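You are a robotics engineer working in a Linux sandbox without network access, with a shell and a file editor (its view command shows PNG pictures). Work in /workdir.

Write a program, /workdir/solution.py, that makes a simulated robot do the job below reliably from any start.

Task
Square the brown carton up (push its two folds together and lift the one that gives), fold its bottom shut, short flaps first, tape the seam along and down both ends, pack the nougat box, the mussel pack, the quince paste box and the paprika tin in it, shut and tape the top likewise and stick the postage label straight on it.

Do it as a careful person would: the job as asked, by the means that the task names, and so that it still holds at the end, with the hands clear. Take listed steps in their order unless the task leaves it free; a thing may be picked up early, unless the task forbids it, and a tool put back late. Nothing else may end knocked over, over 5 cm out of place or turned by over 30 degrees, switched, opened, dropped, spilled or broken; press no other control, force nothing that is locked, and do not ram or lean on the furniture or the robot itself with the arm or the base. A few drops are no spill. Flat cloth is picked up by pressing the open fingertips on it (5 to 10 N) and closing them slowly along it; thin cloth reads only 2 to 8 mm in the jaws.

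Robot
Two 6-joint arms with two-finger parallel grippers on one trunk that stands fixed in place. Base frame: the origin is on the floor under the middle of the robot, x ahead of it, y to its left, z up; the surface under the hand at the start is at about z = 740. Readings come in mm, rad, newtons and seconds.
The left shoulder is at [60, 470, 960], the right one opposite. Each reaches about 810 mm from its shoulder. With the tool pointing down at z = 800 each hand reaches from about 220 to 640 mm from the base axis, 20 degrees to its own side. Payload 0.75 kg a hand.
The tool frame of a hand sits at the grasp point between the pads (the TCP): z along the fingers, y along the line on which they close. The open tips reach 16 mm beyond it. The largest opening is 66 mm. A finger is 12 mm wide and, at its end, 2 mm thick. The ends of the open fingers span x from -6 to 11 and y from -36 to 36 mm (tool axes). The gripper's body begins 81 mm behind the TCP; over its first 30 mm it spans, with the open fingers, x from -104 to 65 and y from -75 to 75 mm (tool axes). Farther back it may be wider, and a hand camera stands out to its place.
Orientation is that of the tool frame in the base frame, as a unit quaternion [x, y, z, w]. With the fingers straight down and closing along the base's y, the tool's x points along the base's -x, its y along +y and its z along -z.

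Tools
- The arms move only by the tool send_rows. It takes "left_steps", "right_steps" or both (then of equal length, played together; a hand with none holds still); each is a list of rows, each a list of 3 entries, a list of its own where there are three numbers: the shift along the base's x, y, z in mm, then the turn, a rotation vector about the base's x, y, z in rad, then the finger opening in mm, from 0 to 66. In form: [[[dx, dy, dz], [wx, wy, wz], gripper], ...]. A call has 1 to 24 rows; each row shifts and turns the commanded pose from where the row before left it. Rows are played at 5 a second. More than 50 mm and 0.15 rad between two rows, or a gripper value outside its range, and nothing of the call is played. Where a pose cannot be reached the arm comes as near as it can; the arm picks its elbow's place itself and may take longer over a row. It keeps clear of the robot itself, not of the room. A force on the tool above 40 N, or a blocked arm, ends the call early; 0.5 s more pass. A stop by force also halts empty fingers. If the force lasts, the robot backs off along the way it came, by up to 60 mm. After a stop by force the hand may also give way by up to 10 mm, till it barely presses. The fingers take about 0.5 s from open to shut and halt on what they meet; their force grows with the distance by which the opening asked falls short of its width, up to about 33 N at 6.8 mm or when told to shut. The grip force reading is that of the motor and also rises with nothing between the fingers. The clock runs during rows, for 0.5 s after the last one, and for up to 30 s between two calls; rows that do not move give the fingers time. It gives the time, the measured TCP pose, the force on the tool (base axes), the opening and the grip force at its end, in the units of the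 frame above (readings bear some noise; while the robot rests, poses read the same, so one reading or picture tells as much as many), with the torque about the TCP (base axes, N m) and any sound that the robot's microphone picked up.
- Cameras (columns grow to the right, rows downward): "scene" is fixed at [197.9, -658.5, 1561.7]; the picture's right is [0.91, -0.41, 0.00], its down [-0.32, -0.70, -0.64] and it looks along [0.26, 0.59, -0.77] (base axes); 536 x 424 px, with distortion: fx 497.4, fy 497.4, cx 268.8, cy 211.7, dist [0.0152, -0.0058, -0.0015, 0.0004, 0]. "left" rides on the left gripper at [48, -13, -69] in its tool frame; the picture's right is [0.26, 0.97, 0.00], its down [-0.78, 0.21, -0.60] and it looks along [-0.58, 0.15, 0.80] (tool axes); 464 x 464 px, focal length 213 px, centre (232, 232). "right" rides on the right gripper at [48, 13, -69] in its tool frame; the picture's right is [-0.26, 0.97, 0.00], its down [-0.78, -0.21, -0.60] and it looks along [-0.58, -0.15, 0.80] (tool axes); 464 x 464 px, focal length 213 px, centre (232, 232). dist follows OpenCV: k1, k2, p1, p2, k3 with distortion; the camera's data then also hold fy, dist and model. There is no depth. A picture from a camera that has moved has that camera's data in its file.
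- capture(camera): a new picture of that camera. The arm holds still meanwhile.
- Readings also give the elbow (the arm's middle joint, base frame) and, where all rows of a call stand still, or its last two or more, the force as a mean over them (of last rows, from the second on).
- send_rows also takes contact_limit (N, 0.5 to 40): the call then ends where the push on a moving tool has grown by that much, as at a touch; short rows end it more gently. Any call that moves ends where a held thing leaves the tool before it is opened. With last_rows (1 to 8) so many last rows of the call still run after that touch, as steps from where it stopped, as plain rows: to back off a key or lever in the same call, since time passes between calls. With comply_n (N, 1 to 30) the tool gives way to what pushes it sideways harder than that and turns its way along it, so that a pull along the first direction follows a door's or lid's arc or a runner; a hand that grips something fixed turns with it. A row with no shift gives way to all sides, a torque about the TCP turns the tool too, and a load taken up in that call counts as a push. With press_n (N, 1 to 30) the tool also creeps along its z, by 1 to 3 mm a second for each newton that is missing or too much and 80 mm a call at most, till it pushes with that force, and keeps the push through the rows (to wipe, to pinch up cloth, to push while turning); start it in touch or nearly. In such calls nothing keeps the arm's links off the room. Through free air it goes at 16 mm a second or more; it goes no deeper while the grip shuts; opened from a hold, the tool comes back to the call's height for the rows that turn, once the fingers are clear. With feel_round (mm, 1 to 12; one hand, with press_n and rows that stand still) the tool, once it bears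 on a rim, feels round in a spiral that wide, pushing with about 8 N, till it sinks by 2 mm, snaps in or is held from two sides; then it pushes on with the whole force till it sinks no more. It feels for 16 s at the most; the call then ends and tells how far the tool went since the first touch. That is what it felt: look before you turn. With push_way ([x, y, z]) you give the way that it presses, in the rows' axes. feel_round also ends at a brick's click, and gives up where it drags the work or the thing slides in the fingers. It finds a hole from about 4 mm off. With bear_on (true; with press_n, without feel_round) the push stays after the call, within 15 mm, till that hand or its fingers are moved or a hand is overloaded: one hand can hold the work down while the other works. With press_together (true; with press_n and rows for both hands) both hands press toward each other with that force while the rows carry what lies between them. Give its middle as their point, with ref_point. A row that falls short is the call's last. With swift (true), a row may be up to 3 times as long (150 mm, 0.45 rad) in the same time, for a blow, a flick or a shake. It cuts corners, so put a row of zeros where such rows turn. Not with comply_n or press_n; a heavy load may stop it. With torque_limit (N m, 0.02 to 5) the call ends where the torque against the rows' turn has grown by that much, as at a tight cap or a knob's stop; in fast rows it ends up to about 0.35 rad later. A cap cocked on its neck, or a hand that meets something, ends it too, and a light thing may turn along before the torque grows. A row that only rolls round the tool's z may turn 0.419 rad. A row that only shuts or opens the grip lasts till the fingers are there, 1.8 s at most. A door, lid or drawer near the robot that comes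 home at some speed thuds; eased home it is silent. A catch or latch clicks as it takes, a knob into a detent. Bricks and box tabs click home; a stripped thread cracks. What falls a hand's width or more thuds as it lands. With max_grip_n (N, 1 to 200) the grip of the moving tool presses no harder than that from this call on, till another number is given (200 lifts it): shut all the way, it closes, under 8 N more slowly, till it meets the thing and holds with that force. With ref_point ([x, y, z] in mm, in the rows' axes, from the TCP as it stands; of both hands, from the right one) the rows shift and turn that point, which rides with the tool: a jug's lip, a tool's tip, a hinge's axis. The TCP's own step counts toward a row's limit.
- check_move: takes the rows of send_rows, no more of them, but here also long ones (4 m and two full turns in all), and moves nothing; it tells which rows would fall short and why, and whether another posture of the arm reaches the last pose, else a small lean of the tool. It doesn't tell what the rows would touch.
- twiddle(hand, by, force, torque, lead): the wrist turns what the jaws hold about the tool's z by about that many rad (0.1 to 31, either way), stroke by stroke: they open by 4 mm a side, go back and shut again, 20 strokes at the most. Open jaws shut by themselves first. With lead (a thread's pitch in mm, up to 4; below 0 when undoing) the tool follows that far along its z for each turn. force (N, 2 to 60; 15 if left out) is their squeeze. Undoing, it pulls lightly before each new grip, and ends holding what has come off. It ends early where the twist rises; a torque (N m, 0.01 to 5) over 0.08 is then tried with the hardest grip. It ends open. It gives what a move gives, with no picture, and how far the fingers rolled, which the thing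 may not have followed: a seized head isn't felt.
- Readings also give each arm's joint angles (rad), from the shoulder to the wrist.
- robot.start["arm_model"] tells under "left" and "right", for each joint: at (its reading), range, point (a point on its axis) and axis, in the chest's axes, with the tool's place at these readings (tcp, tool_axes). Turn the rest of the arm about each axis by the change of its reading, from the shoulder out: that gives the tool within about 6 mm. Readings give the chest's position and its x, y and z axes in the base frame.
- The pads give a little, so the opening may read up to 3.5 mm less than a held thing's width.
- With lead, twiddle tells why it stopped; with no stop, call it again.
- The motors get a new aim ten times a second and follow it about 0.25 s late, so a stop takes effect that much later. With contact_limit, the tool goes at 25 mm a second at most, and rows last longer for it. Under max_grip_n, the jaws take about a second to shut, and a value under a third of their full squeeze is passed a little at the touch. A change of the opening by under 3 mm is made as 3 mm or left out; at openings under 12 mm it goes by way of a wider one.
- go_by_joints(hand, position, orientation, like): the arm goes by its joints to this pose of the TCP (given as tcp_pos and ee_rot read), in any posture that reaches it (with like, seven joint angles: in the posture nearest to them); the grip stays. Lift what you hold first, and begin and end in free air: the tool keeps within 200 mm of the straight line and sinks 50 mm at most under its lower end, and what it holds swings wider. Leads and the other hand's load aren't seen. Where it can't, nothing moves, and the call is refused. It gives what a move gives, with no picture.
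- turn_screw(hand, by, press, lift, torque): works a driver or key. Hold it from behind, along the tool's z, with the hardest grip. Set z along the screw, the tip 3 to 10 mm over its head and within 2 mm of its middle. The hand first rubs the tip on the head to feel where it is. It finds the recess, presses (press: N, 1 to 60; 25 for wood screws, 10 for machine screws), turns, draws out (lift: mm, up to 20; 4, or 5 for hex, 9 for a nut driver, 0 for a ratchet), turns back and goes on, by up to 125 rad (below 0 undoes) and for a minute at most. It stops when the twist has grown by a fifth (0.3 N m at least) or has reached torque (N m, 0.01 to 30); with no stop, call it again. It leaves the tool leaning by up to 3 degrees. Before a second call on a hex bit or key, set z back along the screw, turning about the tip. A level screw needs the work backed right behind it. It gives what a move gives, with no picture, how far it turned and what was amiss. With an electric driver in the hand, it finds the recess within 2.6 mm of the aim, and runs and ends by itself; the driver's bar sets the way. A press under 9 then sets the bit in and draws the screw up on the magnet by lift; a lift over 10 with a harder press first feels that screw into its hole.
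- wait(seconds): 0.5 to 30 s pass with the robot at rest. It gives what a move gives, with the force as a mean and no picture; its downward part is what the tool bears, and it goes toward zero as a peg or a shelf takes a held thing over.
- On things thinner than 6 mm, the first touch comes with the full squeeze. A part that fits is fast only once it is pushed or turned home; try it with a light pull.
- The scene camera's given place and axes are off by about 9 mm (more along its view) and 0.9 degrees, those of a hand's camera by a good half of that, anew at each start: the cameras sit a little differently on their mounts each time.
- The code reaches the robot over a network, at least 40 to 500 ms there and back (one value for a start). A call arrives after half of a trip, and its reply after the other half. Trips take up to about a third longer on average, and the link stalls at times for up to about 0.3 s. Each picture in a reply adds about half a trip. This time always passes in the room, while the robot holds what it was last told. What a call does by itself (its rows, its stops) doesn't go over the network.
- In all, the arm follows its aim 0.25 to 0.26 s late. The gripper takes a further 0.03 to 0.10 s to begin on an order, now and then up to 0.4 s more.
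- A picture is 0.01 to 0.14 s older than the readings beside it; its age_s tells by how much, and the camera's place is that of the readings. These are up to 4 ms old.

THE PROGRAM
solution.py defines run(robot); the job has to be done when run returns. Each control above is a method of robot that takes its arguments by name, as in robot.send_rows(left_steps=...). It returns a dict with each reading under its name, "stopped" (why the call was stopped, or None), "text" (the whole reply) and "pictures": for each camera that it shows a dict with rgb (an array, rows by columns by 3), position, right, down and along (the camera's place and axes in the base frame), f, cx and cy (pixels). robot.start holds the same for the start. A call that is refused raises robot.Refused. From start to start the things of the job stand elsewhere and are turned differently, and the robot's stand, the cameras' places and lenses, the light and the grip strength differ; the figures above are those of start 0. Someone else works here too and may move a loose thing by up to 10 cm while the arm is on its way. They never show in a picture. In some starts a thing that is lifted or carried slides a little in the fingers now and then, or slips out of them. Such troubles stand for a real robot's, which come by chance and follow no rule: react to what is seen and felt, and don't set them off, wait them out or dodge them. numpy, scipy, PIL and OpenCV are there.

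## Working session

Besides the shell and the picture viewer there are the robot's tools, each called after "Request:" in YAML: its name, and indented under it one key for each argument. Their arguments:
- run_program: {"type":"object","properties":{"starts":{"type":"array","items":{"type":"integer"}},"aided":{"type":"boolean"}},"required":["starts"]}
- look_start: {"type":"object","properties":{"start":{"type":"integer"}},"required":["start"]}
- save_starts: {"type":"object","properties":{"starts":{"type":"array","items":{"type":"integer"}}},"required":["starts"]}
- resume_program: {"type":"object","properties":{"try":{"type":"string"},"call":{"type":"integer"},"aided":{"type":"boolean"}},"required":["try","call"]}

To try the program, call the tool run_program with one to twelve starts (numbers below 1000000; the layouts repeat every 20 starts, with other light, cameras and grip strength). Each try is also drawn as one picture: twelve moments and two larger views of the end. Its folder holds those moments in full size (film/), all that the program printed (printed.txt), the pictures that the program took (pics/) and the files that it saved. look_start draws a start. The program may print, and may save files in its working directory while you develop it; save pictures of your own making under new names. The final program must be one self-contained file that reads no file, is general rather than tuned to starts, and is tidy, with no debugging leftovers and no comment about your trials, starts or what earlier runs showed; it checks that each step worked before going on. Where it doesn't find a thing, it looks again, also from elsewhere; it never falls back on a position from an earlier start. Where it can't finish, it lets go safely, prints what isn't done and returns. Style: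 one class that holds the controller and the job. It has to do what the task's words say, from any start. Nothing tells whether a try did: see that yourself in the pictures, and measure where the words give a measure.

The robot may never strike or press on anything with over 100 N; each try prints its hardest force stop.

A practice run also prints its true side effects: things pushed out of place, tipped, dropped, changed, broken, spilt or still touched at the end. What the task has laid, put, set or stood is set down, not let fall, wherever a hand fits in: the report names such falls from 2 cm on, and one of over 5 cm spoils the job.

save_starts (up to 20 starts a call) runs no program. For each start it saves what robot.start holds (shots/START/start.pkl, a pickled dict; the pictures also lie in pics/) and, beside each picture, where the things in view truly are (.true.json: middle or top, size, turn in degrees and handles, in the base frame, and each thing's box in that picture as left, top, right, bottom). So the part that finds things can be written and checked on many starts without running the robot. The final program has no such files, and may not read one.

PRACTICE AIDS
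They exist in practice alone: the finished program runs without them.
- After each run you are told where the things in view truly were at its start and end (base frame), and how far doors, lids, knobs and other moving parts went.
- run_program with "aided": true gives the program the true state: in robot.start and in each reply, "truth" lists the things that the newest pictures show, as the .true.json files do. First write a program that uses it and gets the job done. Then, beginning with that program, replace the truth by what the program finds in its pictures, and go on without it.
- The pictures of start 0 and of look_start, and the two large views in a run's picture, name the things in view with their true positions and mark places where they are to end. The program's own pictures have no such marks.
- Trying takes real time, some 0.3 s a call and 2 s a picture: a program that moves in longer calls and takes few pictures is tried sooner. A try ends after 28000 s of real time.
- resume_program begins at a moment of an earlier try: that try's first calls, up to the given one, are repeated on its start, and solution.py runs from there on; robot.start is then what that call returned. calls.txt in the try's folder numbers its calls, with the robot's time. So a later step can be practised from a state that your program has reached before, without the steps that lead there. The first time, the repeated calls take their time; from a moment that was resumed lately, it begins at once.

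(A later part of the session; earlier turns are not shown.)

```bash
cd /workdir && cat runs/070*/log.txt | cut -c1-95
```

```text
loaded /workdir/runs/066_start6/ck_341.70.pkl
     th 92.4 c 374 -156 861 u [-1.    0.07  0.  ] a [ 0. -0. -1.] 90 90 90 90 | . . . .
left 55 -94.1327313815166 0
right 15 35 0 -1 0 [[-0.    0.28  2.34  1.5   1.31  0.54]
 [ 0.08  0.32  2.33  1.37  0.97 -2.54]]
[268]  l 380 -62 864 e -0 1 -0 F -8 10 4 gap 0.0 | r 367 -249 858 e -0 0 -1 F -7 -2 4
[269]  l 378 -66 864 e -2 -3 -0 F -10 22 4 gap 0.0 | r 367 -246 858 e 1 2 -1 F -7 -11 6
     th 92.4 c 374 -154 861 u [-1.    0.07  0.  ] a [-0.  0. -1.] 90 90 90 90 | . -1 . .
     th 92.4 c 374 -154 861 u [-1.    0.07  0.  ] a [-0.  0. -1.] 90 90 90 90 | . -1 . .
      tips 2 6 -76 | 0 7 77 | [-0.26, 0.01, -0.11]
[272]  l 376 -66 921 e -4 -3 -1 F 2 6 -7 gap 0.0 | r 364 -246 914 e -1 3 -1 F -7 -8 4
     th 92.4 c 371 -155 914 u [-0.7   0.06 -0.71] a [ 0.7  -0.12 -0.7 ] 90 90 90 90 | 1 . 1 .
      tips 4 -5 -76 | 0 7 75 | [-0.41, 0.09, 0.04]
[274]  l 375 -67 893 e -5 -4 2 F 3 5 4 gap 0.0 | r 366 -246 881 e -1 2 -1 F -4 -6 4
     th 92.4 c 366 -156 880 u [ 0.    0.01 -1.  ] a [ 1.   -0.07  0.  ] 90 90 90 90 | 1 . 1 .
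      tips -4 3 -76 | -1 6 74 | [-0.13, 0.07, 0.11]
[276]  l 373 -67 883 e -7 -4 1 F 2 6 4 gap 0.0 | r 371 -247 876 e 1 2 0 F -1 -7 -7
     th 92.4 c 365 -157 862 u [ 0.71 -0.04 -0.71] a [0.71 0.03 0.71] 90 90 90 . | 1 -1 1 -1
      tips -7 15 -76 | -2 7 75 | [0.27, 0.11, 0.03]
  ! heard thud
[278]  l 372 -69 872 e -8 -6 3 F 2 6 4 gap 0.0 | r 370 -245 867 e -0 4 2 F 4 -5 -6
     th 92.4 c 324 -156 790 u [ 1.   -0.01  0.  ] a [-0. -0.  1.] 90 90 90 . | 4 -1 5 -1
      tips 46 72 -74 | 44 71 74 | [0.25, 0.11, 0.03]
[280]  l 373 -68 851 e -7 -5 3 F 3 7 5 gap 0.0 | r 369 -246 852 e -0 2 5 F 6 -10 -3
     th 92.4 c 324 -155 790 u [ 1.   -0.03  0.  ] a [-0.  0.  1.] 90 90 90 . | 4 -1 6 -1
      tips 45 52 -76 | 45 54 76 | [0.17, 0.04, 0.34]
[282]  l 381 -70 844 e 1 -7 23 F -9 25 15 gap 0.0 | r 368 -249 822 e 1 -1 1 F 2 -14 4
     th 92.3 c 329 -156 790 u [ 1.   -0.07 -0.  ] a [ 0. -0.  1.] 90 90 90 90 | 2 -1 1 .
      tips 46 45 -76 | 45 23 77 | [0.12, 0.05, 0.2]
  STOPPED stopped in row 3 (left hand): the force on the tool passed its limit at 40 N (the rea
[284]  l 384 -72 844 e 0 0 0 F -2 3 1 gap 0.0 | r 368 -251 807 e 0 0 0 F 1 -1 -3
     th 92.4 c 331 -157 790 u [ 1.   -0.08 -0.  ] a [0. 0. 1.] 90 90 90 90 | 2 -1 1 .
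      tips 47 45 -75 | 44 8 78 | [-0.04, -0.03, -0.14]
[286]  l 384 -72 844 e -0 0 0 F 1 0 -0 gap 0.0 | r 368 -251 807 e 0 -0 0 F 1 0 -3
[287]  l 381 -27 842 e -2 1 -6 F 8 -10 -8 gap 0.0 | r 364 -282 849 e -0 1 1 F 7 1 -7
     th 92.4 c 332 -157 790 u [ 1.   -0.08 -0.  ] a [ 0. -0.  1.] 90 90 90 90 | 2 -1 1 .
CK flipped call 289 t 372.1
```

```bash
cd /workdir && ls && cat src/00_head.py src/10_math.py src/15_carton.py
```

```text
__pycache__
an1.py
an2.py
an3.py
an4.py
an5.py
an6.py
an7.py
an8.py
build.py
cam.py
core.py
crop.py
dev.py
exp_buckle.py
fake.py
last.sh
lay.py
lib.py
mont.py
pics
runs
shots
solution.py
src
st1.py
st2.py
start0
stiff.pkl
tr.py
v
"""Squares up a flat carton, shuts and tapes its bottom, packs it, seals it and labels it.

Lengths are in mm and poses are true poses in the base frame: the joint readings plus
offsets that the program finds from its own pictures.
"""
import itertools
from types import SimpleNamespace as Record

import cv2
import numpy as np
from scipy.optimize import least_squares
from scipy.sparse.csgraph import dijkstra
from scipy.spatial.transform import Rotation

X, Y, Z = np.eye(3)
SIDE = {"left": -1.0, "right": 1.0}
OTHER = {"left": "right", "right": "left"}
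TABLE = 740.0

# The arms.
LOW = np.array([-3.054, -1.815, 0.035, -3.054, -1.832, -3.054])
HIGH = np.array([3.054, 1.221, 3.106, 3.054, 2.199, 3.054])
UPPER_ARM, ELBOW_BEND, FOREARM, HAND = np.hypot(300, 60), np.arctan2(60, 300), 300.0, 199.7
STIFFNESS = np.array([200.0, 300.0, 300.0, 100.0, 100.0, 30.0])
JOINT_COST = np.array([1.5, 1.5, 1.2, 0.6, 0.7, 0.5])
TIP = np.array([0.0, 0.0, 16.0])
OPEN = 66.0


# The carton: its inner size, its flaps and its board. Walls go front, right, back, left; ends go bottom, top.
LENGTH, WIDTH, FLAP, BOARD = 210.0, 145.0, 73.0, 3.7
FRONT, RIGHT, BACK, LEFT = range(4)
BOTTOM, TOP = range(2)
HINGE = (48.5, 45.0, 48.5, 45.0)

def vec(*values):
    return np.array(values, float)


def norm(v):
    return np.linalg.norm(v, axis=-1)


def unit(v):
    v = np.asarray(v, float)
    return v / norm(v)[..., None]


def wrap(angle, period=2 * np.pi):
    return (angle + period / 2) % period - period / 2


def turn(rotvec):
    rotvec = np.asarray(rotvec, float)
    return Rotation.from_rotvec(rotvec.reshape(-1, 3)).as_matrix().reshape(rotvec.shape + (3,))


def spin(axis, degrees):
    return turn(np.radians(degrees)[..., None] * unit(axis))


def rotvec(rot):
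    return Rotation.from_matrix(rot.reshape(-1, 3, 3)).as_rotvec().reshape(rot.shape[:-1])


def heading(v):
    return np.degrees(np.arctan2(v[1], v[0]))


def frame(z, x=None, y=None):
    """The rotation with this z axis and its x (or y) axis as near as can be to the one given."""
    z = unit(z)
    x = np.cross(y, z) if x is None else np.asarray(x, float)
    x = unit(x - z * (x * z).sum(-1, keepdims=True))
    return np.stack([x, np.cross(z, x), z + 0 * x], -1)


def about(axis, angle):
    """Rotations about a coordinate axis (0, 1 or 2), for an array of angles in rad."""
    rot = np.zeros(np.shape(angle) + (3, 3))
    i, j = (axis + 1) % 3, (axis + 2) % 3
    rot[..., axis, axis] = 1
    rot[..., i, i] = rot[..., j, j] = np.cos(angle)
    rot[..., j, i] = np.sin(angle)
    rot[..., i, j] = -rot[..., j, i]
    return rot


def shoulder(hand):
    return vec(60, -470 * SIDE[hand], 960)


def links(hand, q):
    """Elbow, wrist, TCP and tool rotation for joint angles q (any number of them at once)."""
    s = SIDE[hand]
    base = about(2, s * q[..., 0])
    elbow = shoulder(hand) + UPPER_ARM * (base @ about(1, q[..., 1] + ELBOW_BEND))[..., 2]
    fore = base @ about(1, q[..., 1] + q[..., 2])
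    wrist = elbow + FOREARM * fore[..., 2]
    rot = fore @ about(2, s * q[..., 3]) @ about(1, q[..., 4]) @ about(2, s * q[..., 5])
    return elbow, wrist, wrist + HAND * rot[..., 2], rot


def forward(hand, q):
    return links(hand, q)[2:]


def inverse(hand, pos, rot, flipped=False):
    """Joint angles for tool poses, NaN where the pose is too far."""
    s = SIDE[hand]
    w = pos - HAND * rot[..., 2] - shoulder(hand)
    cos = ((w * w).sum(-1) - UPPER_ARM ** 2 - FOREARM ** 2) / (2 * UPPER_ARM * FOREARM)
    bend = np.arccos(np.clip(cos, -1, 1))
    q1 = np.arctan2(w[..., 1], w[..., 0])
    q2 = (np.arctan2(np.hypot(w[..., 0], w[..., 1]), w[..., 2]) - ELBOW_BEND
          - np.arctan2(FOREARM * np.sin(bend), UPPER_ARM + FOREARM * np.cos(bend)))
    q3 = bend + ELBOW_BEND
    m = np.swapaxes(about(2, q1) @ about(1, q2 + q3), -1, -2) @ rot
    q4 = wrap(s * np.arctan2(m[..., 1, 2], m[..., 0, 2]) + np.pi * flipped)
    q5 = np.arccos(np.clip(m[..., 2, 2], -1, 1)) * (-1 if flipped else 1)
    q6 = wrap(s * np.arctan2(m[..., 2, 1], -m[..., 2, 0]) + np.pi * flipped)
    q = np.stack([s * q1, q2, q3, q4, q5, q6], -1)
    return np.where(np.abs(cos)[..., None] <= 1, q, np.nan)


def joint_drag(hand, q):
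    """How far each joint sags under the arm's weight, and how far its friction makes it trail (rad)."""
    elbow, wrist, _, rot = links(hand, q)
    lever = 0.35 * elbow + 0.65 * wrist + 32 * rot[:, 2] - shoulder(hand)
    weight = np.hypot(lever[0], lever[1]) / 400
    return vec(0, 26 * weight, 4, 0, 1, 0) / 1000, vec(3.6, 7.5 + 13 * weight, 7.2, 3.6, 4.5, 4.3) / 1000


def joint_give(hand, q, force, point):
    """How far the joints give when a point of the tool (in its own frame) pushes with a force."""
    pos, rot = forward(hand, np.vstack([q, q + 1e-5 * np.eye(6)]))
    places = pos + rot @ point
    return (places[1:] - places[0]) @ force / 1e-2 / STIFFNESS


def between(start, end, count):
    """Poses after start up to end, in count even steps."""
    part = np.arange(1, count + 1)[:, None] / count
    swing = rotvec(end[1] @ start[1].T)
    return start[0] + part * (end[0] - start[0]), turn(part * swing) @ start[1]


def box(centre, size, rot=None, corner=0.0):
    """A box whose edges along its z are rounded by corner."""
    return Record(centre=np.array(centre, float), half=np.array(size, float) / 2,
                  rot=np.eye(3) if rot is None else rot, corner=corner)


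def box_distance(b, points):
    def outside(s, t):
        return np.hypot(np.maximum(s, 0), np.maximum(t, 0)) + np.minimum(np.maximum(s, t), 0)

    d = np.abs((points - b.centre) @ b.rot) - b.half
    return outside(outside(d[..., 0] + b.corner, d[..., 1] + b.corner) - b.corner, d[..., 2])


def gun_boxes(pos, rot):
    """The tape gun's roll, handle and head; its x points from the handle to the roller."""
    parts = {"gun roll": ((35, 9, 0), (108, 108, 58), 54), "gun handle": ((-87, -18, -3), (134, 24, 34), 0),
             "gun head": ((112, -30, 0), (84, 66, 58), 20)}
    return {name: box(pos + rot @ vec(*at), size, rot, corner) for name, (at, size, corner) in parts.items()}


def fill(b, radius):
    """Balls (x, y, z, radius) that roughly fill a box."""
    radius = min(radius, max(b.half.min(), 5.0))
    spans = np.maximum(b.half - radius, 0)
    axes = [np.linspace(-s, s, int(np.ceil(s / radius * 1.2)) + 1) for s in spans]
    points = np.array(list(itertools.product(*axes))) @ b.rot.T + b.centre
    return np.column_stack([points, np.full(len(points), radius)])


def hand_balls(hand, opening):
    """Balls that fill the fingers, and balls that fill the rest of the hand, in the tool frame."""
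    fingers, body = [], []
    for side in (-1, 1):
        for z in (15, 6, -4, -15, -27, -40):
            radius, half = 1 + (16 - z) * 0.197, 5 + (16 - z) * 0.41
            fingers += [(x * (half - radius), side * (opening / 2 + radius), z, radius) for x in (-1, 0, 1)]
        body += [(x, side * (opening / 2 + 12), -64, 14) for x in (-9, 9)]
        body += [(-95, side * 15, -107, 10), (-95, side * 15, -133, 10)]
    body += [(x, y, -91, 12) for x in (-24, 14) for y in np.linspace(-64, 64, 7)]
    body += [(x, 13 * SIDE[hand], -84, 16) for x in (34, 51)]
    body += [(x, 0, -120, 25) for x in (-45, -78)]
    body += [(0, 0, z, 35) for z in (-120, -155, -190, -220)]
    return np.array(fingers, float), np.array(body, float)


def tilted(tilt, azimuth):
    """The direction that leans from straight down by tilt toward azimuth (degrees)."""
    t, a = np.radians(np.broadcast_arrays(tilt, azimuth))
    return np.stack([np.sin(t) * np.cos(a), np.sin(t) * np.sin(a), -np.cos(t)], -1)


def grid(*axes):
    return [values.ravel() for values in np.meshgrid(*axes, indexing="ij")]


def changed(record, **changes):
    return Record(**{**vars(record), **changes})


def wall(carton, index):
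    """A wall's inner middle, its direction round the carton, its outward normal and its length.

    The carton's x runs along the front wall and its y from the bottom to the top; its angle is
    that of the fold between the front and the left wall, near 0 when flat and 90 when square.
    """
    u, axis, n = carton.rot.T
    e = u * np.cos(np.radians(carton.angle)) + n * np.sin(np.radians(carton.angle))
    along, middle, length = [(u, -e * WIDTH, LENGTH), (e, u * LENGTH, WIDTH),
                             (-u, e * WIDTH, LENGTH), (-e, -u * LENGTH, WIDTH)][index]
    return Record(middle=carton.pos + middle / 2, along=along, out=np.cross(axis, along), length=length)


def flap(carton, end, index, angle=None):
    """A flap's hinge, the way from there to its edge and its outward normal, folded in by angle."""
    w, up = wall(carton, index), carton.rot[:, 1] * (2 * end - 1)
    angle = np.radians(carton.flaps[end, index] if angle is None else angle)
    return Record(hinge=w.middle + HINGE[index] * up, along=w.along, length=w.length - 4,
                  way=up * np.cos(angle) - w.out * np.sin(angle), out=w.out * np.cos(angle) + up * np.sin(angle))


def carton_boxes(carton):
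    boxes = {}
    for index in range(4):
        w = wall(carton, index)
        boxes[f"carton wall {index}"] = box(w.middle + w.out * BOARD / 2, (w.length, 2 * HINGE[index], BOARD),
                                            frame(w.out, x=w.along))
        for end in (BOTTOM, TOP):
            f = flap(carton, end, index)
            boxes[f"carton flap {end}{index}"] = box(f.hinge + f.way * FLAP / 2 + f.out * BOARD / 2,
                                                     (f.length, FLAP, BOARD), frame(f.out, x=f.along))
    return boxes
```

```bash
cd /workdir && cat src/20_motion.py dev.py fake.py last.sh build.py solution.py
```

```text
class Packer:
    """The arms' controller, the eyes and the job."""

    def __init__(self, robot):
        self.robot = robot
        self.now = robot.start
        self.rng = np.random.default_rng(0)
        self.offset = {h: np.zeros(6) for h in SIDE}
        self.grip = {h: OPEN for h in SIDE}
        self.load = {h: np.zeros((0, 4)) for h in SIDE}
        self.point = {h: TIP for h in SIDE}
        self.aim, self.slip, self.trim, self.push, self.sent = {}, {}, {}, {}, {}
        for hand in SIDE:
            self.restart(hand)
        self.world = {"table": box((600, 0, TABLE - 50), (2000, 2400, 100)),
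                      "stand": box((0, 0, 730), (350, 1400, 200))}
        self.setup()

    # ------------------------------------------------------------------ readings

    def call(self, name, **arguments):
        reply = getattr(self.robot, name)(**arguments)
        if "t" in reply:
            self.now = reply
        return reply

    def reading(self, hand):
        """The joint angles as read, freed of their noise by the steadier reading of the tool's pose."""
        rough = np.delete(np.array(self.now[hand + "_joint angles"], float), 2)
        fine = inverse(hand, *self.read_pose(hand), rough[4] < 0)
        return fine if np.abs(fine - rough).max() < 0.02 else rough

    def read_pose(self, hand):
        return (np.array(self.now[hand + "_tcp_pos"], float),
                Rotation.from_quat(self.now[hand + "_ee_rot"]).as_matrix())

    def joints(self, hand):
        return self.reading(hand) + self.offset[hand]

    def pose(self, hand):
        """Where the tool is."""
        return forward(hand, self.joints(hand))

    def goal(self, hand):
        """Where the tool was last told to be."""
        return forward(hand, self.aim[hand] + self.offset[hand])

    def force(self, hand):
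        return np.array(self.now[hand + "_force"], float)

    def gap(self, hand):
        return self.now[hand + "_finger_gap"]

    def restart(self, hand):
        """Takes the arm to be told to stay where it is, as it is after a stop."""
        self.aim[hand] = self.reading(hand)
        self.slip[hand], self.trim[hand], self.push[hand] = np.zeros(6), np.zeros(6), np.zeros(3)
        self.sent[hand] = forward(hand, self.aim[hand] - joint_drag(hand, self.aim[hand])[0])

    # ------------------------------------------------------------------ moving

    def command(self, hand, q):
        """Aims at true joint angles q and gives the angles to command for them."""
        aim = q - self.offset[hand]
        step = aim - self.aim[hand]
        sag, friction = joint_drag(hand, aim)
        self.slip[hand] = np.clip(self.slip[hand] + step / 0.001, -1, 1)
        self.trim[hand] = self.trim[hand] * np.exp(-np.abs(step) / 0.25)
        self.aim[hand] = aim
        give = joint_give(hand, q, self.push[hand], self.point[hand]) if self.push[hand].any() else 0
        return aim - sag + self.slip[hand] * friction + self.trim[hand] + give

    def follow(self, paths, grips=None, pushes=None, **options):
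        """Plays joint paths (one row each entry) of one or both hands; tells whether they ran out.

        On the way, the force that a hand pushes with changes evenly to the one in pushes, and stays.
        """
        self.grip.update(grips or {})
        rows = {hand: [] for hand in paths}
        count = max(map(len, paths.values()))
        for i in range(count):
            for hand, force in (pushes or {}).items():
                self.push[hand] = self.push[hand] + (force - self.push[hand]) / (count - i)
            poses = {h: forward(h, self.command(h, path[min(i, len(path) - 1)])) for h, path in paths.items()}
            size = max(max(norm(pos - self.sent[h][0]) / 49, norm(rotvec(rot @ self.sent[h][1].T)) / 0.147)
                       for h, (pos, rot) in poses.items())
            for hand, pose in poses.items():
                for pos, rot in zip(*between(self.sent[hand], pose, int(size) + 1)):
                    shift = np.round(pos - self.sent[hand][0], 1)
                    swing = np.round(rotvec(rot @ self.sent[hand][1].T), 3)
                    self.sent[hand] = self.sent[hand][0] + shift, turn(swing) @ self.sent[hand][1]
                    rows[hand].append([shift.tolist(), swing.tolist(), float(self.grip[hand])])
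        for first in range(0, len(rows[hand]), 24):
            reply = self.call("send_rows", **{h + "_steps": r[first:first + 24] for h, r in rows.items()}, **options)
            short = [h for h in paths if any(key.startswith(h + " hand out of reach") for key in reply)]
            if reply["stopped"] or short:
                for hand in SIDE if reply["stopped"] else paths:
                    self.restart(hand)
                return False
        return True

    def solve(self, hand, pos, rot):
        """The joint path for a row of tool poses, in the wrist's present posture."""
        path = inverse(hand, np.asarray(pos, float), rot, self.aim[hand][4] + self.offset[hand][4] < 0)
        if np.isnan(path).any():
            raise RuntimeError(f"the {hand} hand cannot reach")
        return path

    def line(self, hand, points, rots=None, step=25.0, swing=0.1):
        """The joint path along straight lines through TCP points (with rotations, if it turns)."""
        last = self.goal(hand)
        points = np.reshape(points, (-1, 3))
        rots = np.broadcast_to(last[1] if rots is None else rots, (len(points), 3, 3))
        parts = []
        for pose in zip(points, rots):
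            count = max(norm(pose[0] - last[0]) / step, norm(rotvec(pose[1] @ last[1].T)) / swing, 1)
            parts.append(self.solve(hand, *between(last, pose, int(np.ceil(count - 1e-6)))))
            last = pose
        return np.concatenate(parts)

    def glide(self, hand, points, rots=None, step=25.0, grip=None, push=None, **options):
        grips, pushes = (None if value is None else {hand: value} for value in (grip, push))
        return self.follow({hand: self.line(hand, points, rots, step)}, grips, pushes, **options)

    def press(self, pushes, rows=4):
        """Changes the forces that hands push with where they are."""
        return self.follow({h: [self.aim[h] + self.offset[h]] * rows for h in pushes}, pushes=pushes)

    def shift(self, hand, by, **options):
        return self.glide(hand, self.goal(hand)[0] + by, **options)

    def together(self, poses, count, grips=None, **options):
        """Moves both hands along straight lines in the same count of rows."""
        return self.follow({h: self.solve(h, *between(self.goal(h), pose, count)) for h, pose in poses.items()},
                           grips, **options)

    def set_grip(self, hand, opening, rows=3, **options):
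        return self.follow({hand: [self.aim[hand] + self.offset[hand]] * rows}, {hand: opening}, **options)

    def settle(self, *hands, tolerance=2.0):
        """Nudges hands in free air until they stand where they were told to."""
        for _ in range(3):
            paths = {}
            for hand in hands:
                if norm(self.pose(hand)[0] - self.goal(hand)[0]) > tolerance:
                    error = self.reading(hand) - self.aim[hand]
                    error = np.where(np.abs(error) > vec(1.5, 1.5, 2, 4, 4, 6) / 1000, np.clip(error, -0.04, 0.04), 0)
                    way = np.where(error == 0, self.slip[hand], -np.sign(error))
                    # A joint that must turn back is led short, so that it does not overshoot.
                    short = 0.2 * (way - self.slip[hand]) * joint_drag(hand, self.aim[hand])[1]
                    self.trim[hand], self.slip[hand] = self.trim[hand] - error - short, way
                    paths[hand] = [self.aim[hand] + self.offset[hand]] * 2
            if not paths:
                return
            self.follow(paths)

    # ------------------------------------------------------------------ planning

    def balls(self, hand, q, opening=None):
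        """Centres and radii of balls that fill the arm, and how many of them (the first) may touch things."""
        fingers, body = hand_balls(hand, self.grip[hand] if opening is None else opening)
        local = np.vstack([self.load[hand], fingers, body])
        elbow, wrist, pos, rot = links(hand, q)
        part = np.linspace(0, 0.85, 6)[:, None]
        centres = np.concatenate([pos[..., None, :] + local[:, :3] @ np.swapaxes(rot, -1, -2),
                                  elbow[..., None, :] + part * (wrist - elbow)[..., None, :]], -2)
        return centres, np.r_[local[:, 3], np.full(6, 38.0)], len(local) - len(body)

    def clearance(self, hand, q, opening=None, touch=(), ignore=(), other=None):
        """How far the arm stays from everything at each of the joint vectors q.

        The fingers and what they hold may meet the things named in touch. The other arm is taken
        to stand at the joint angles other, or where it is.
        """
        centres, radii, soft = self.balls(hand, q, opening)
        lowest, highest = centres.reshape(-1, 3).min(0) - 100, centres.reshape(-1, 3).max(0) + 100
        room = np.full(q.shape[:-1], 60.0)
        for name, b in self.world.items():
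            span = np.abs(b.rot) @ b.half
            if name.startswith(tuple(ignore)) or (b.centre + span < lowest).any() or (b.centre - span > highest).any():
                continue
            first = soft if name.startswith(tuple(touch)) else 0
            room = np.minimum(room, (box_distance(b, centres[..., first:, :]) - radii[first:]).min(-1))
        if "arm" not in ignore:
            theirs, their_radii, _ = self.balls(OTHER[hand], self.joints(OTHER[hand]) if other is None else other)
            near = ((theirs > lowest - 40) & (theirs < highest + 40)).all(-1)
            if near.any():
                theirs = theirs[near]
                square = (centres ** 2).sum(-1)[..., None] - 2 * centres @ theirs.T + (theirs ** 2).sum(-1)
                apart = np.sqrt(np.maximum(square, 0)) - radii[:, None] - their_radii[near]
                room = np.minimum(room, apart.min((-1, -2)) - 10)
        return room

    def choose(self, hand, pos, rot, cost=0.0, want=20.0, least=3.0, **contact):
        """Picks the best of several strokes, given as poses [option, waypoint].

        Gives a record with the option's index, its joint angles and its score (lower is better),
        or None if the arm can do none of them with the least clearance.
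        """
        pos, rot = np.broadcast_arrays(np.asarray(pos, float)[..., None], rot)
        pos = pos[..., 0]
        count = len(pos)
        q = np.concatenate([inverse(hand, pos, rot, flipped) for flipped in (False, True)])
        read = q - self.offset[hand]
        slack = np.minimum(read - LOW, HIGH - read).min((-1, -2))
        slack = np.minimum(slack, q[..., 2].min(-1) - ELBOW_BEND - 0.38)
        slack = np.minimum(slack, np.abs(read[..., 4]).min(-1) - 0.15)
        jump = np.abs(np.diff(q, axis=1)).max((-1, -2), initial=0)
        score = (np.tile(cost + np.zeros(count), 2) + 10 * np.maximum(0.3 - slack, 0)
                 + 0.3 * np.abs(q[:, 0] - self.joints(hand)) @ JOINT_COST)
        order = [i for i in np.argsort(score) if slack[i] > 0.05 and jump[i] < 1.2]
        best = None
        for first in range(0, len(order), 24):
            some = np.array(order[first:first + 24])
            if best and score[some[0]] > best.score:
                break
            room = self.clearance(hand, q[some], **contact).min(-1)
            total = np.where(room > least, score[some] + 0.4 * np.maximum(want - room, 0), np.inf)
            k = np.argmin(total)
            if total[k] < (best.score if best else np.inf):
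                index = some[k] % count
                best = Record(index=index, q=q[some[k]], score=total[k], room=room[k], pos=pos[index], rot=rot[index])
        return best

    def route(self, hand, start, end, **contact):
        """Joint waypoints from start to end that keep clear of everything."""
        ends = np.array([start, end])
        end_points = forward(hand, ends)[0]
        end_room = np.minimum(self.clearance(hand, ends, **contact), 20) - 3

        def clear(q):
            away = norm(forward(hand, q)[0][:, None] - end_points) + 60 * norm((q[:, None] - ends)[..., 3:])
            return self.clearance(hand, q, **contact) > np.minimum(end_room + 0.2 * away, 25).min(-1)

        def passable(a, b):
            return clear(np.linspace(a, b, int(np.abs(b - a) @ JOINT_COST / 0.07) + 3)).all()

        if passable(start, end):
            return [end]
        nodes = [start, end]
        for q in ends:
            pos, rot = forward(hand, q)
            ways = [Z, -rot[:, 2], unit(Z - rot[:, 2] + 1e-6), unit(shoulder(hand) + 400 * Z - pos)]
            lifted = pos + np.array([way * far for way in ways for far in (40, 90, 160, 250)])
            nodes += list(inverse(hand, lifted, np.broadcast_to(rot, (len(lifted), 3, 3)), q[4] < 0))
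        nodes = np.array([q for q in nodes if not np.isnan(q).any()])
        for spread in (0.15, 0.3, 0.5):
            a, b = (nodes[self.rng.integers(len(nodes), size=90)] for _ in range(2))
            mixed = a + self.rng.random((90, 1)) * (b - a) + self.rng.normal(0, spread, (90, 6))
            mixed[:, 1] -= self.rng.random(90) * 2 * spread
            extra = np.vstack([nodes[2:], mixed])
            read = extra - self.offset[hand]
            extra = extra[((read > LOW + 0.08) & (read < HIGH - 0.08)).all(-1) & (extra[:, 2] > 0.4)]
            nodes = np.vstack([ends, extra[clear(extra)]])
            length = norm((nodes[:, None] - nodes) * JOINT_COST) + 0.15
            length[0, 1] = length[1, 0] = np.inf
            passed = set()
            for _ in range(150):
                far, before = dijkstra(length + 0.15 * length ** 2, indices=1, return_predecessors=True)
                if np.isinf(far[0]):
                    break
                chain = [0]
                while chain[-1] != 1:
                    chain.append(before[chain[-1]])
                for i, j in zip(chain, chain[1:]):
                    if (i, j) not in passed and not passable(nodes[i], nodes[j]):
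                        length[i, j] = length[j, i] = np.inf
                        break
                    passed.add((i, j))
                else:
                    return list(nodes[chain[1:]])
        raise RuntimeError(f"no clear way for the {hand} arm")

    def by_joints(self, hand, q, depth=0):
        """One straight move in joint space, for where rows would meet the wrist's singularity."""
        before = self.aim[hand], self.slip[hand], self.trim[hand]
        command = self.command(hand, q)
        pos, rot = forward(hand, command)
        try:
            reply = self.call("go_by_joints", hand=hand, position=pos.tolist(), like=np.insert(command, 2, 0).tolist(),
                              orientation=Rotation.from_matrix(rot).as_quat().tolist())
        except self.robot.Refused:
            self.aim[hand], self.slip[hand], self.trim[hand] = before
            middle = (self.aim[hand] + self.offset[hand] + q) / 2
            if abs(middle[4]) < 0.15:
                middle[4] = np.copysign(0.15, middle[4])
            return depth < 3 and self.by_joints(hand, middle, depth + 1) and self.by_joints(hand, q, depth + 1)
        self.sent[hand] = pos, rot
        if reply["stopped"]:
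            for h in SIDE:
                self.restart(h)
        return not reply["stopped"]

    def travel(self, hand, end, grip=None, pace=1.0, **contact):
        """Takes the arm through free air to the joint angles end."""
        if grip is not None:
            contact["opening"] = max(grip, self.grip[hand])
            if grip != self.grip[hand] and self.clearance(hand, self.joints(hand), **contact) < 5:
                contact["opening"] = self.grip[hand]
                self.travel(hand, end, None, pace, **contact)
                self.set_grip(hand, grip)
                return
        grips = None if grip is None else {hand: grip}
        for _ in range(3):
            last, path, fine = self.aim[hand] + self.offset[hand], [], True
            for q in self.route(hand, last, end, **contact):
                wrist = vec(last[4], q[4]) - self.offset[hand][4]
                if wrist[0] * wrist[1] < 0 or np.abs(wrist).min() < 0.14:
                    fine = fine and (not path or self.follow({hand: path}, grips)) and self.by_joints(hand, q)
                    path = []
                else:
                    pos, rot = forward(hand, np.linspace(last, q, 11))
                    rows = max(norm(np.diff(pos, axis=0)).max() * 10 / 45, np.abs(q - last).max() / 0.16,
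                               norm(rotvec(rot[1:] @ np.swapaxes(rot[:-1], 1, 2))).max() * 10 / 0.135)
                    path += list(np.linspace(last, q, int(rows / pace) + 2)[1:])
                last = q
            if fine and self.follow({hand: path + [end]}, grips):
                if np.abs(self.joints(hand) - end).max() < 0.1:
                    return
                self.restart(hand)
        raise RuntimeError(f"the {hand} arm was stopped on its way")

import sys, glob, pickle, time, traceback, os
sys.path.insert(0,'/workdir')
import build
exec(compile(build.source(),'/workdir/core.py','exec'))
open('/workdir/core.py','w').write(build.source())
np.set_printoptions(suppress=True,precision=2,linewidth=200)
DQS={4:{'right':[1.8,.8,-.7,-4.1,-.6,2.3],'left':[.6,.3,-.8,-3.0,1.8,.3]},6:{'right':[.3,-.8,1.2,.3,-2.1,-.6],'left':[.5,.5,-.7,-1.3,.3,-.5]}}
_log=None
def say(*a):
    global _log
    if _log is None: _log=open('log.txt','w')
    print(*a,file=_log,flush=True)
I=lambda v:' '.join('%.0f'%x for x in np.ravel(v))
def carton_truth(truth,old=None):
    T={t['name'].replace('brown carton ',''):t for t in truth}
    ths=[T[n]['now'] if n[0] in 'lr' else 180-T[n]['now'] for n in T if n.endswith(' wall')]
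    if not ths and old is None: return None
    th=ths[0] if ths else old.angle; e=vec(np.cos(np.radians(th)),0,np.sin(np.radians(th))); m=vec(e[2],0,-e[0])
    C={'front':-72.5*e-1.85*Z,'back':72.5*e+1.85*Z,'left':-105*X-1.85*m,'right':105*X+1.85*m}
    P,Q=[],[]
    for n,t in T.items():
        w=n.split()
        if n=='brown carton': P.append(C['front']);Q.append(t['centre'])
        elif n.endswith(' wall'): P.append(C[w[0]]);Q.append(t['centre'])
        elif n.endswith(' flap'): P.append(C[w[0]]+Y*(48.5 if w[0] in('front','back') else 45)*(1 if w[1]=='top' else -1));Q.append(t['pivot'])
    P,Q=np.array(P),np.array(Q,float)
    if len(P)<3: return None
    R=Rotation.align_vectors(Q-Q.mean(0),P-P.mean(0))[0].as_matrix(); c=Q.mean(0)-R@P.mean(0)
    F=np.zeros((2,4)) if old is None else old.flaps.copy(); seen=np.zeros((2,4),bool)
    for n,t in T.items():
        if n.endswith(' flap'): ij=int(n.split()[1]=='top'),'frbl'.index(n[0]); F[ij]=t['now']; seen[ij]=True
    return Record(pos=c,rot=R,angle=th,flaps=F,seen=seen,res=np.abs(P@R.T+c-Q).max())
class Dev(Packer):
    verbose=True
    def __init__(s,robot,start=None):
        s.n=0; s.truth={}; s.last_truth=[]
        Packer.__init__(s,robot); s.take(robot.start)
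        if start in DQS: s.offset={h:np.radians(DQS[start][h]) for h in SIDE}
        st=robot.start
        if st['t']>0:
            for f in sorted(glob.glob('/workdir/runs/*/ck_%.2f.pkl'%st['t']))[::-1]:
                d=pickle.load(open(f,'rb'))
                if 'now' in d and all(np.allclose(d['now'][h+'_tcp_pos'],st[h+'_tcp_pos'],atol=.5) for h in SIDE):
                    d.pop('now'); s.__dict__.update(d); say('loaded',f); break
            else: print('NO CHECKPOINT'); raise SystemExit
    def setup(s): pass
    def sync(s):
        for h in SIDE: s.by_joints(h,s.joints(h))
    def ck(s,name=''):
        s.call('wait',seconds=.5)
        d={k:v for k,v in s.__dict__.items() if k not in('robot',)}
        pickle.dump(d,open('ck_%.2f.pkl'%s.now['t'],'wb')); print('CK',name,s.n); say('CK',name,'call',s.n,'t',s.now['t'])
    def take(s,r):
        if r.get('truth'): s.last_truth=r['truth']
        for t in r.get('truth',[]): s.truth[t['name']]=t
    def call(s,name,**kw):
        try: r=Packer.call(s,name,**kw)
        except s.robot.Refused as e: say('  REFUSED',name,e); raise
        s.n+=1
        if name=='capture': s.take(r)
        if r.get('stopped'): say('  STOPPED',r['stopped'][:110])
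        for k in r:
            if 'heard' in k or 'out of reach' in k: say('  !',k[:30],r[k])
        return r
    def rep(s,*hs,tag=''):
        out=[]
        for h in hs:
            p,R=s.pose(h); pc,Rc=s.goal(h)
            out.append(f"{h[0]} {I(p)} e {I(p-pc)} F {I(s.force(h))}"+(f" gap {s.gap(h)}" if s.grip[h]<66 else ''))
        say(f"[{s.n}]",tag,' | '.join(out))
    def follow(s,paths,*a,**k):
        r=Packer.follow(s,paths,*a,**k)
        if s.verbose: s.rep(*paths)
        return r
    def state(s,*cams,tag=''):
        tr=[]
        for c in cams or ('scene',): s.call('capture',camera=c); tr+=s.last_truth
        k=carton_truth(tr,getattr(s,'k',None))
        if k is None: say('   no carton'); return s.k
        say('   ',tag,'th %.1f'%k.angle,'c',I(k.pos),'u',k.rot[:,0],'a',k.rot[:,1],' | '.join(' '.join('%.0f'%v if ok else '.' for v,ok in zip(*r)) for r in zip(k.flaps,k.seen)))
        s.k=k; s.world.update(carton_boxes(k)); return k
    def true_world(s):
        for n,t in s.truth.items():
            if 'size' in t and 'centre' in t and 'carton' not in n and 'label'!=n[-5:]: s.world[n]=box(t['centre'],t['size'],spin(Z,t['yaw']))
    def world6(s):
        s.true_world()
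        s.world['leaflet']=box((770,-180,873),(193,420,265)); s.world['basin']=box((770,225,800),(220,310,120))
        s.world.pop('red tape gun',0); s.world.update(gun_boxes(vec(459,-477,777),np.eye(3))); s.world['gun board']=box((459,-477,744),(330,150,8))
def why(d,h,q,opening=None,touch=(),ignore=()):
    c,r,soft=d.balls(h,q,opening); out=[]
    for n,b in d.world.items():
        if n.startswith(tuple(ignore)): continue
        f=soft if n.startswith(tuple(touch)) else 0; D=box_distance(b,c[...,f:,:])-r[f:]; j,m=np.unravel_index(D.argmin(),D.shape)
        p,R=forward(h,q[j]); out.append((D.min(),n,j,I((c[j,m+f]-p)@R)))
    return '; '.join('%s %.0f @%d (%s)'%(n,x,j,l) for x,n,j,l in sorted(out)[:2])
_choose=Packer.choose
def choose_dev(s,hand,pos,rot,cost=0.0,want=20.0,least=3.0,**c):
    b=_choose(s,hand,pos,rot,cost,want,least,**c)
    if b is None: say('   no option')
    elif b.room<want-3: say('   tight:',why(s,hand,b.q,**c))
    return b
Dev.choose=choose_dev
# offline dry run of solution.py from a checkpoint, with an ideal robot
import sys,pickle,glob,numpy as np
exec(open('/workdir/solution.py').read())
ck=sorted(glob.glob('/workdir/runs/%s*/ck_*.pkl'%sys.argv[1]),key=lambda f:float(f.split('ck_')[1][:-4]))[int(sys.argv[2]) if len(sys.argv)>2 else -1]
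class Fake:
    class Refused(Exception): pass
    def __init__(s): s.start=pickle.load(open(ck,'rb'))['now']
def call(s,name,**kw):
    s.n+=1; r=dict(s.now); r['stopped']=None
    for h in SIDE:
        p,R=forward(h,s.aim[h]); r[h+'_tcp_pos']=p.tolist(); r[h+'_ee_rot']=Rotation.from_matrix(R).as_quat().tolist(); r[h+'_joint angles']=np.insert(s.aim[h],2,0).tolist()
    s.now=r; return r
Dev.call=call; Dev.state=lambda s,*a,**k:s.k; Dev.ck=lambda s,n='':None
_log=sys.stdout
run(Fake())
#!/bin/bash
# usage: last.sh [cols scale glob]  -> prints log of newest run, montage of its pictures in v/a.png
R=${R:-$(ls -d /workdir/runs/*/ | sort | tail -1)}; echo $R; grep -v '^\[{' $R/log.txt | cut -c1-${W:-170} | tail -${N:-80}
cd $R/pics; F=$(ls ${3:-*.png} | grep -v ^000_ | tail -${M:-12}); [ -n "$F" ] && python3 /workdir/mont.py /workdir/v/a.png ${1:-4} ${2:-0.8} $F
import glob,sys
def source(): return '\n'.join(open(f).read().rstrip('\n')+'\n' for f in sorted(glob.glob('/workdir/src/*.py')))
if __name__=='__main__':
    open(sys.argv[1] if len(sys.argv)>1 else '/workdir/core.py','w').write(source())
exec(open('/workdir/dev.py').read()); exec(open('/workdir/st1.py').read()); exec(open('/workdir/st2.py').read())
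def run(robot):
    d=Dev(robot,6); flip(d)
```

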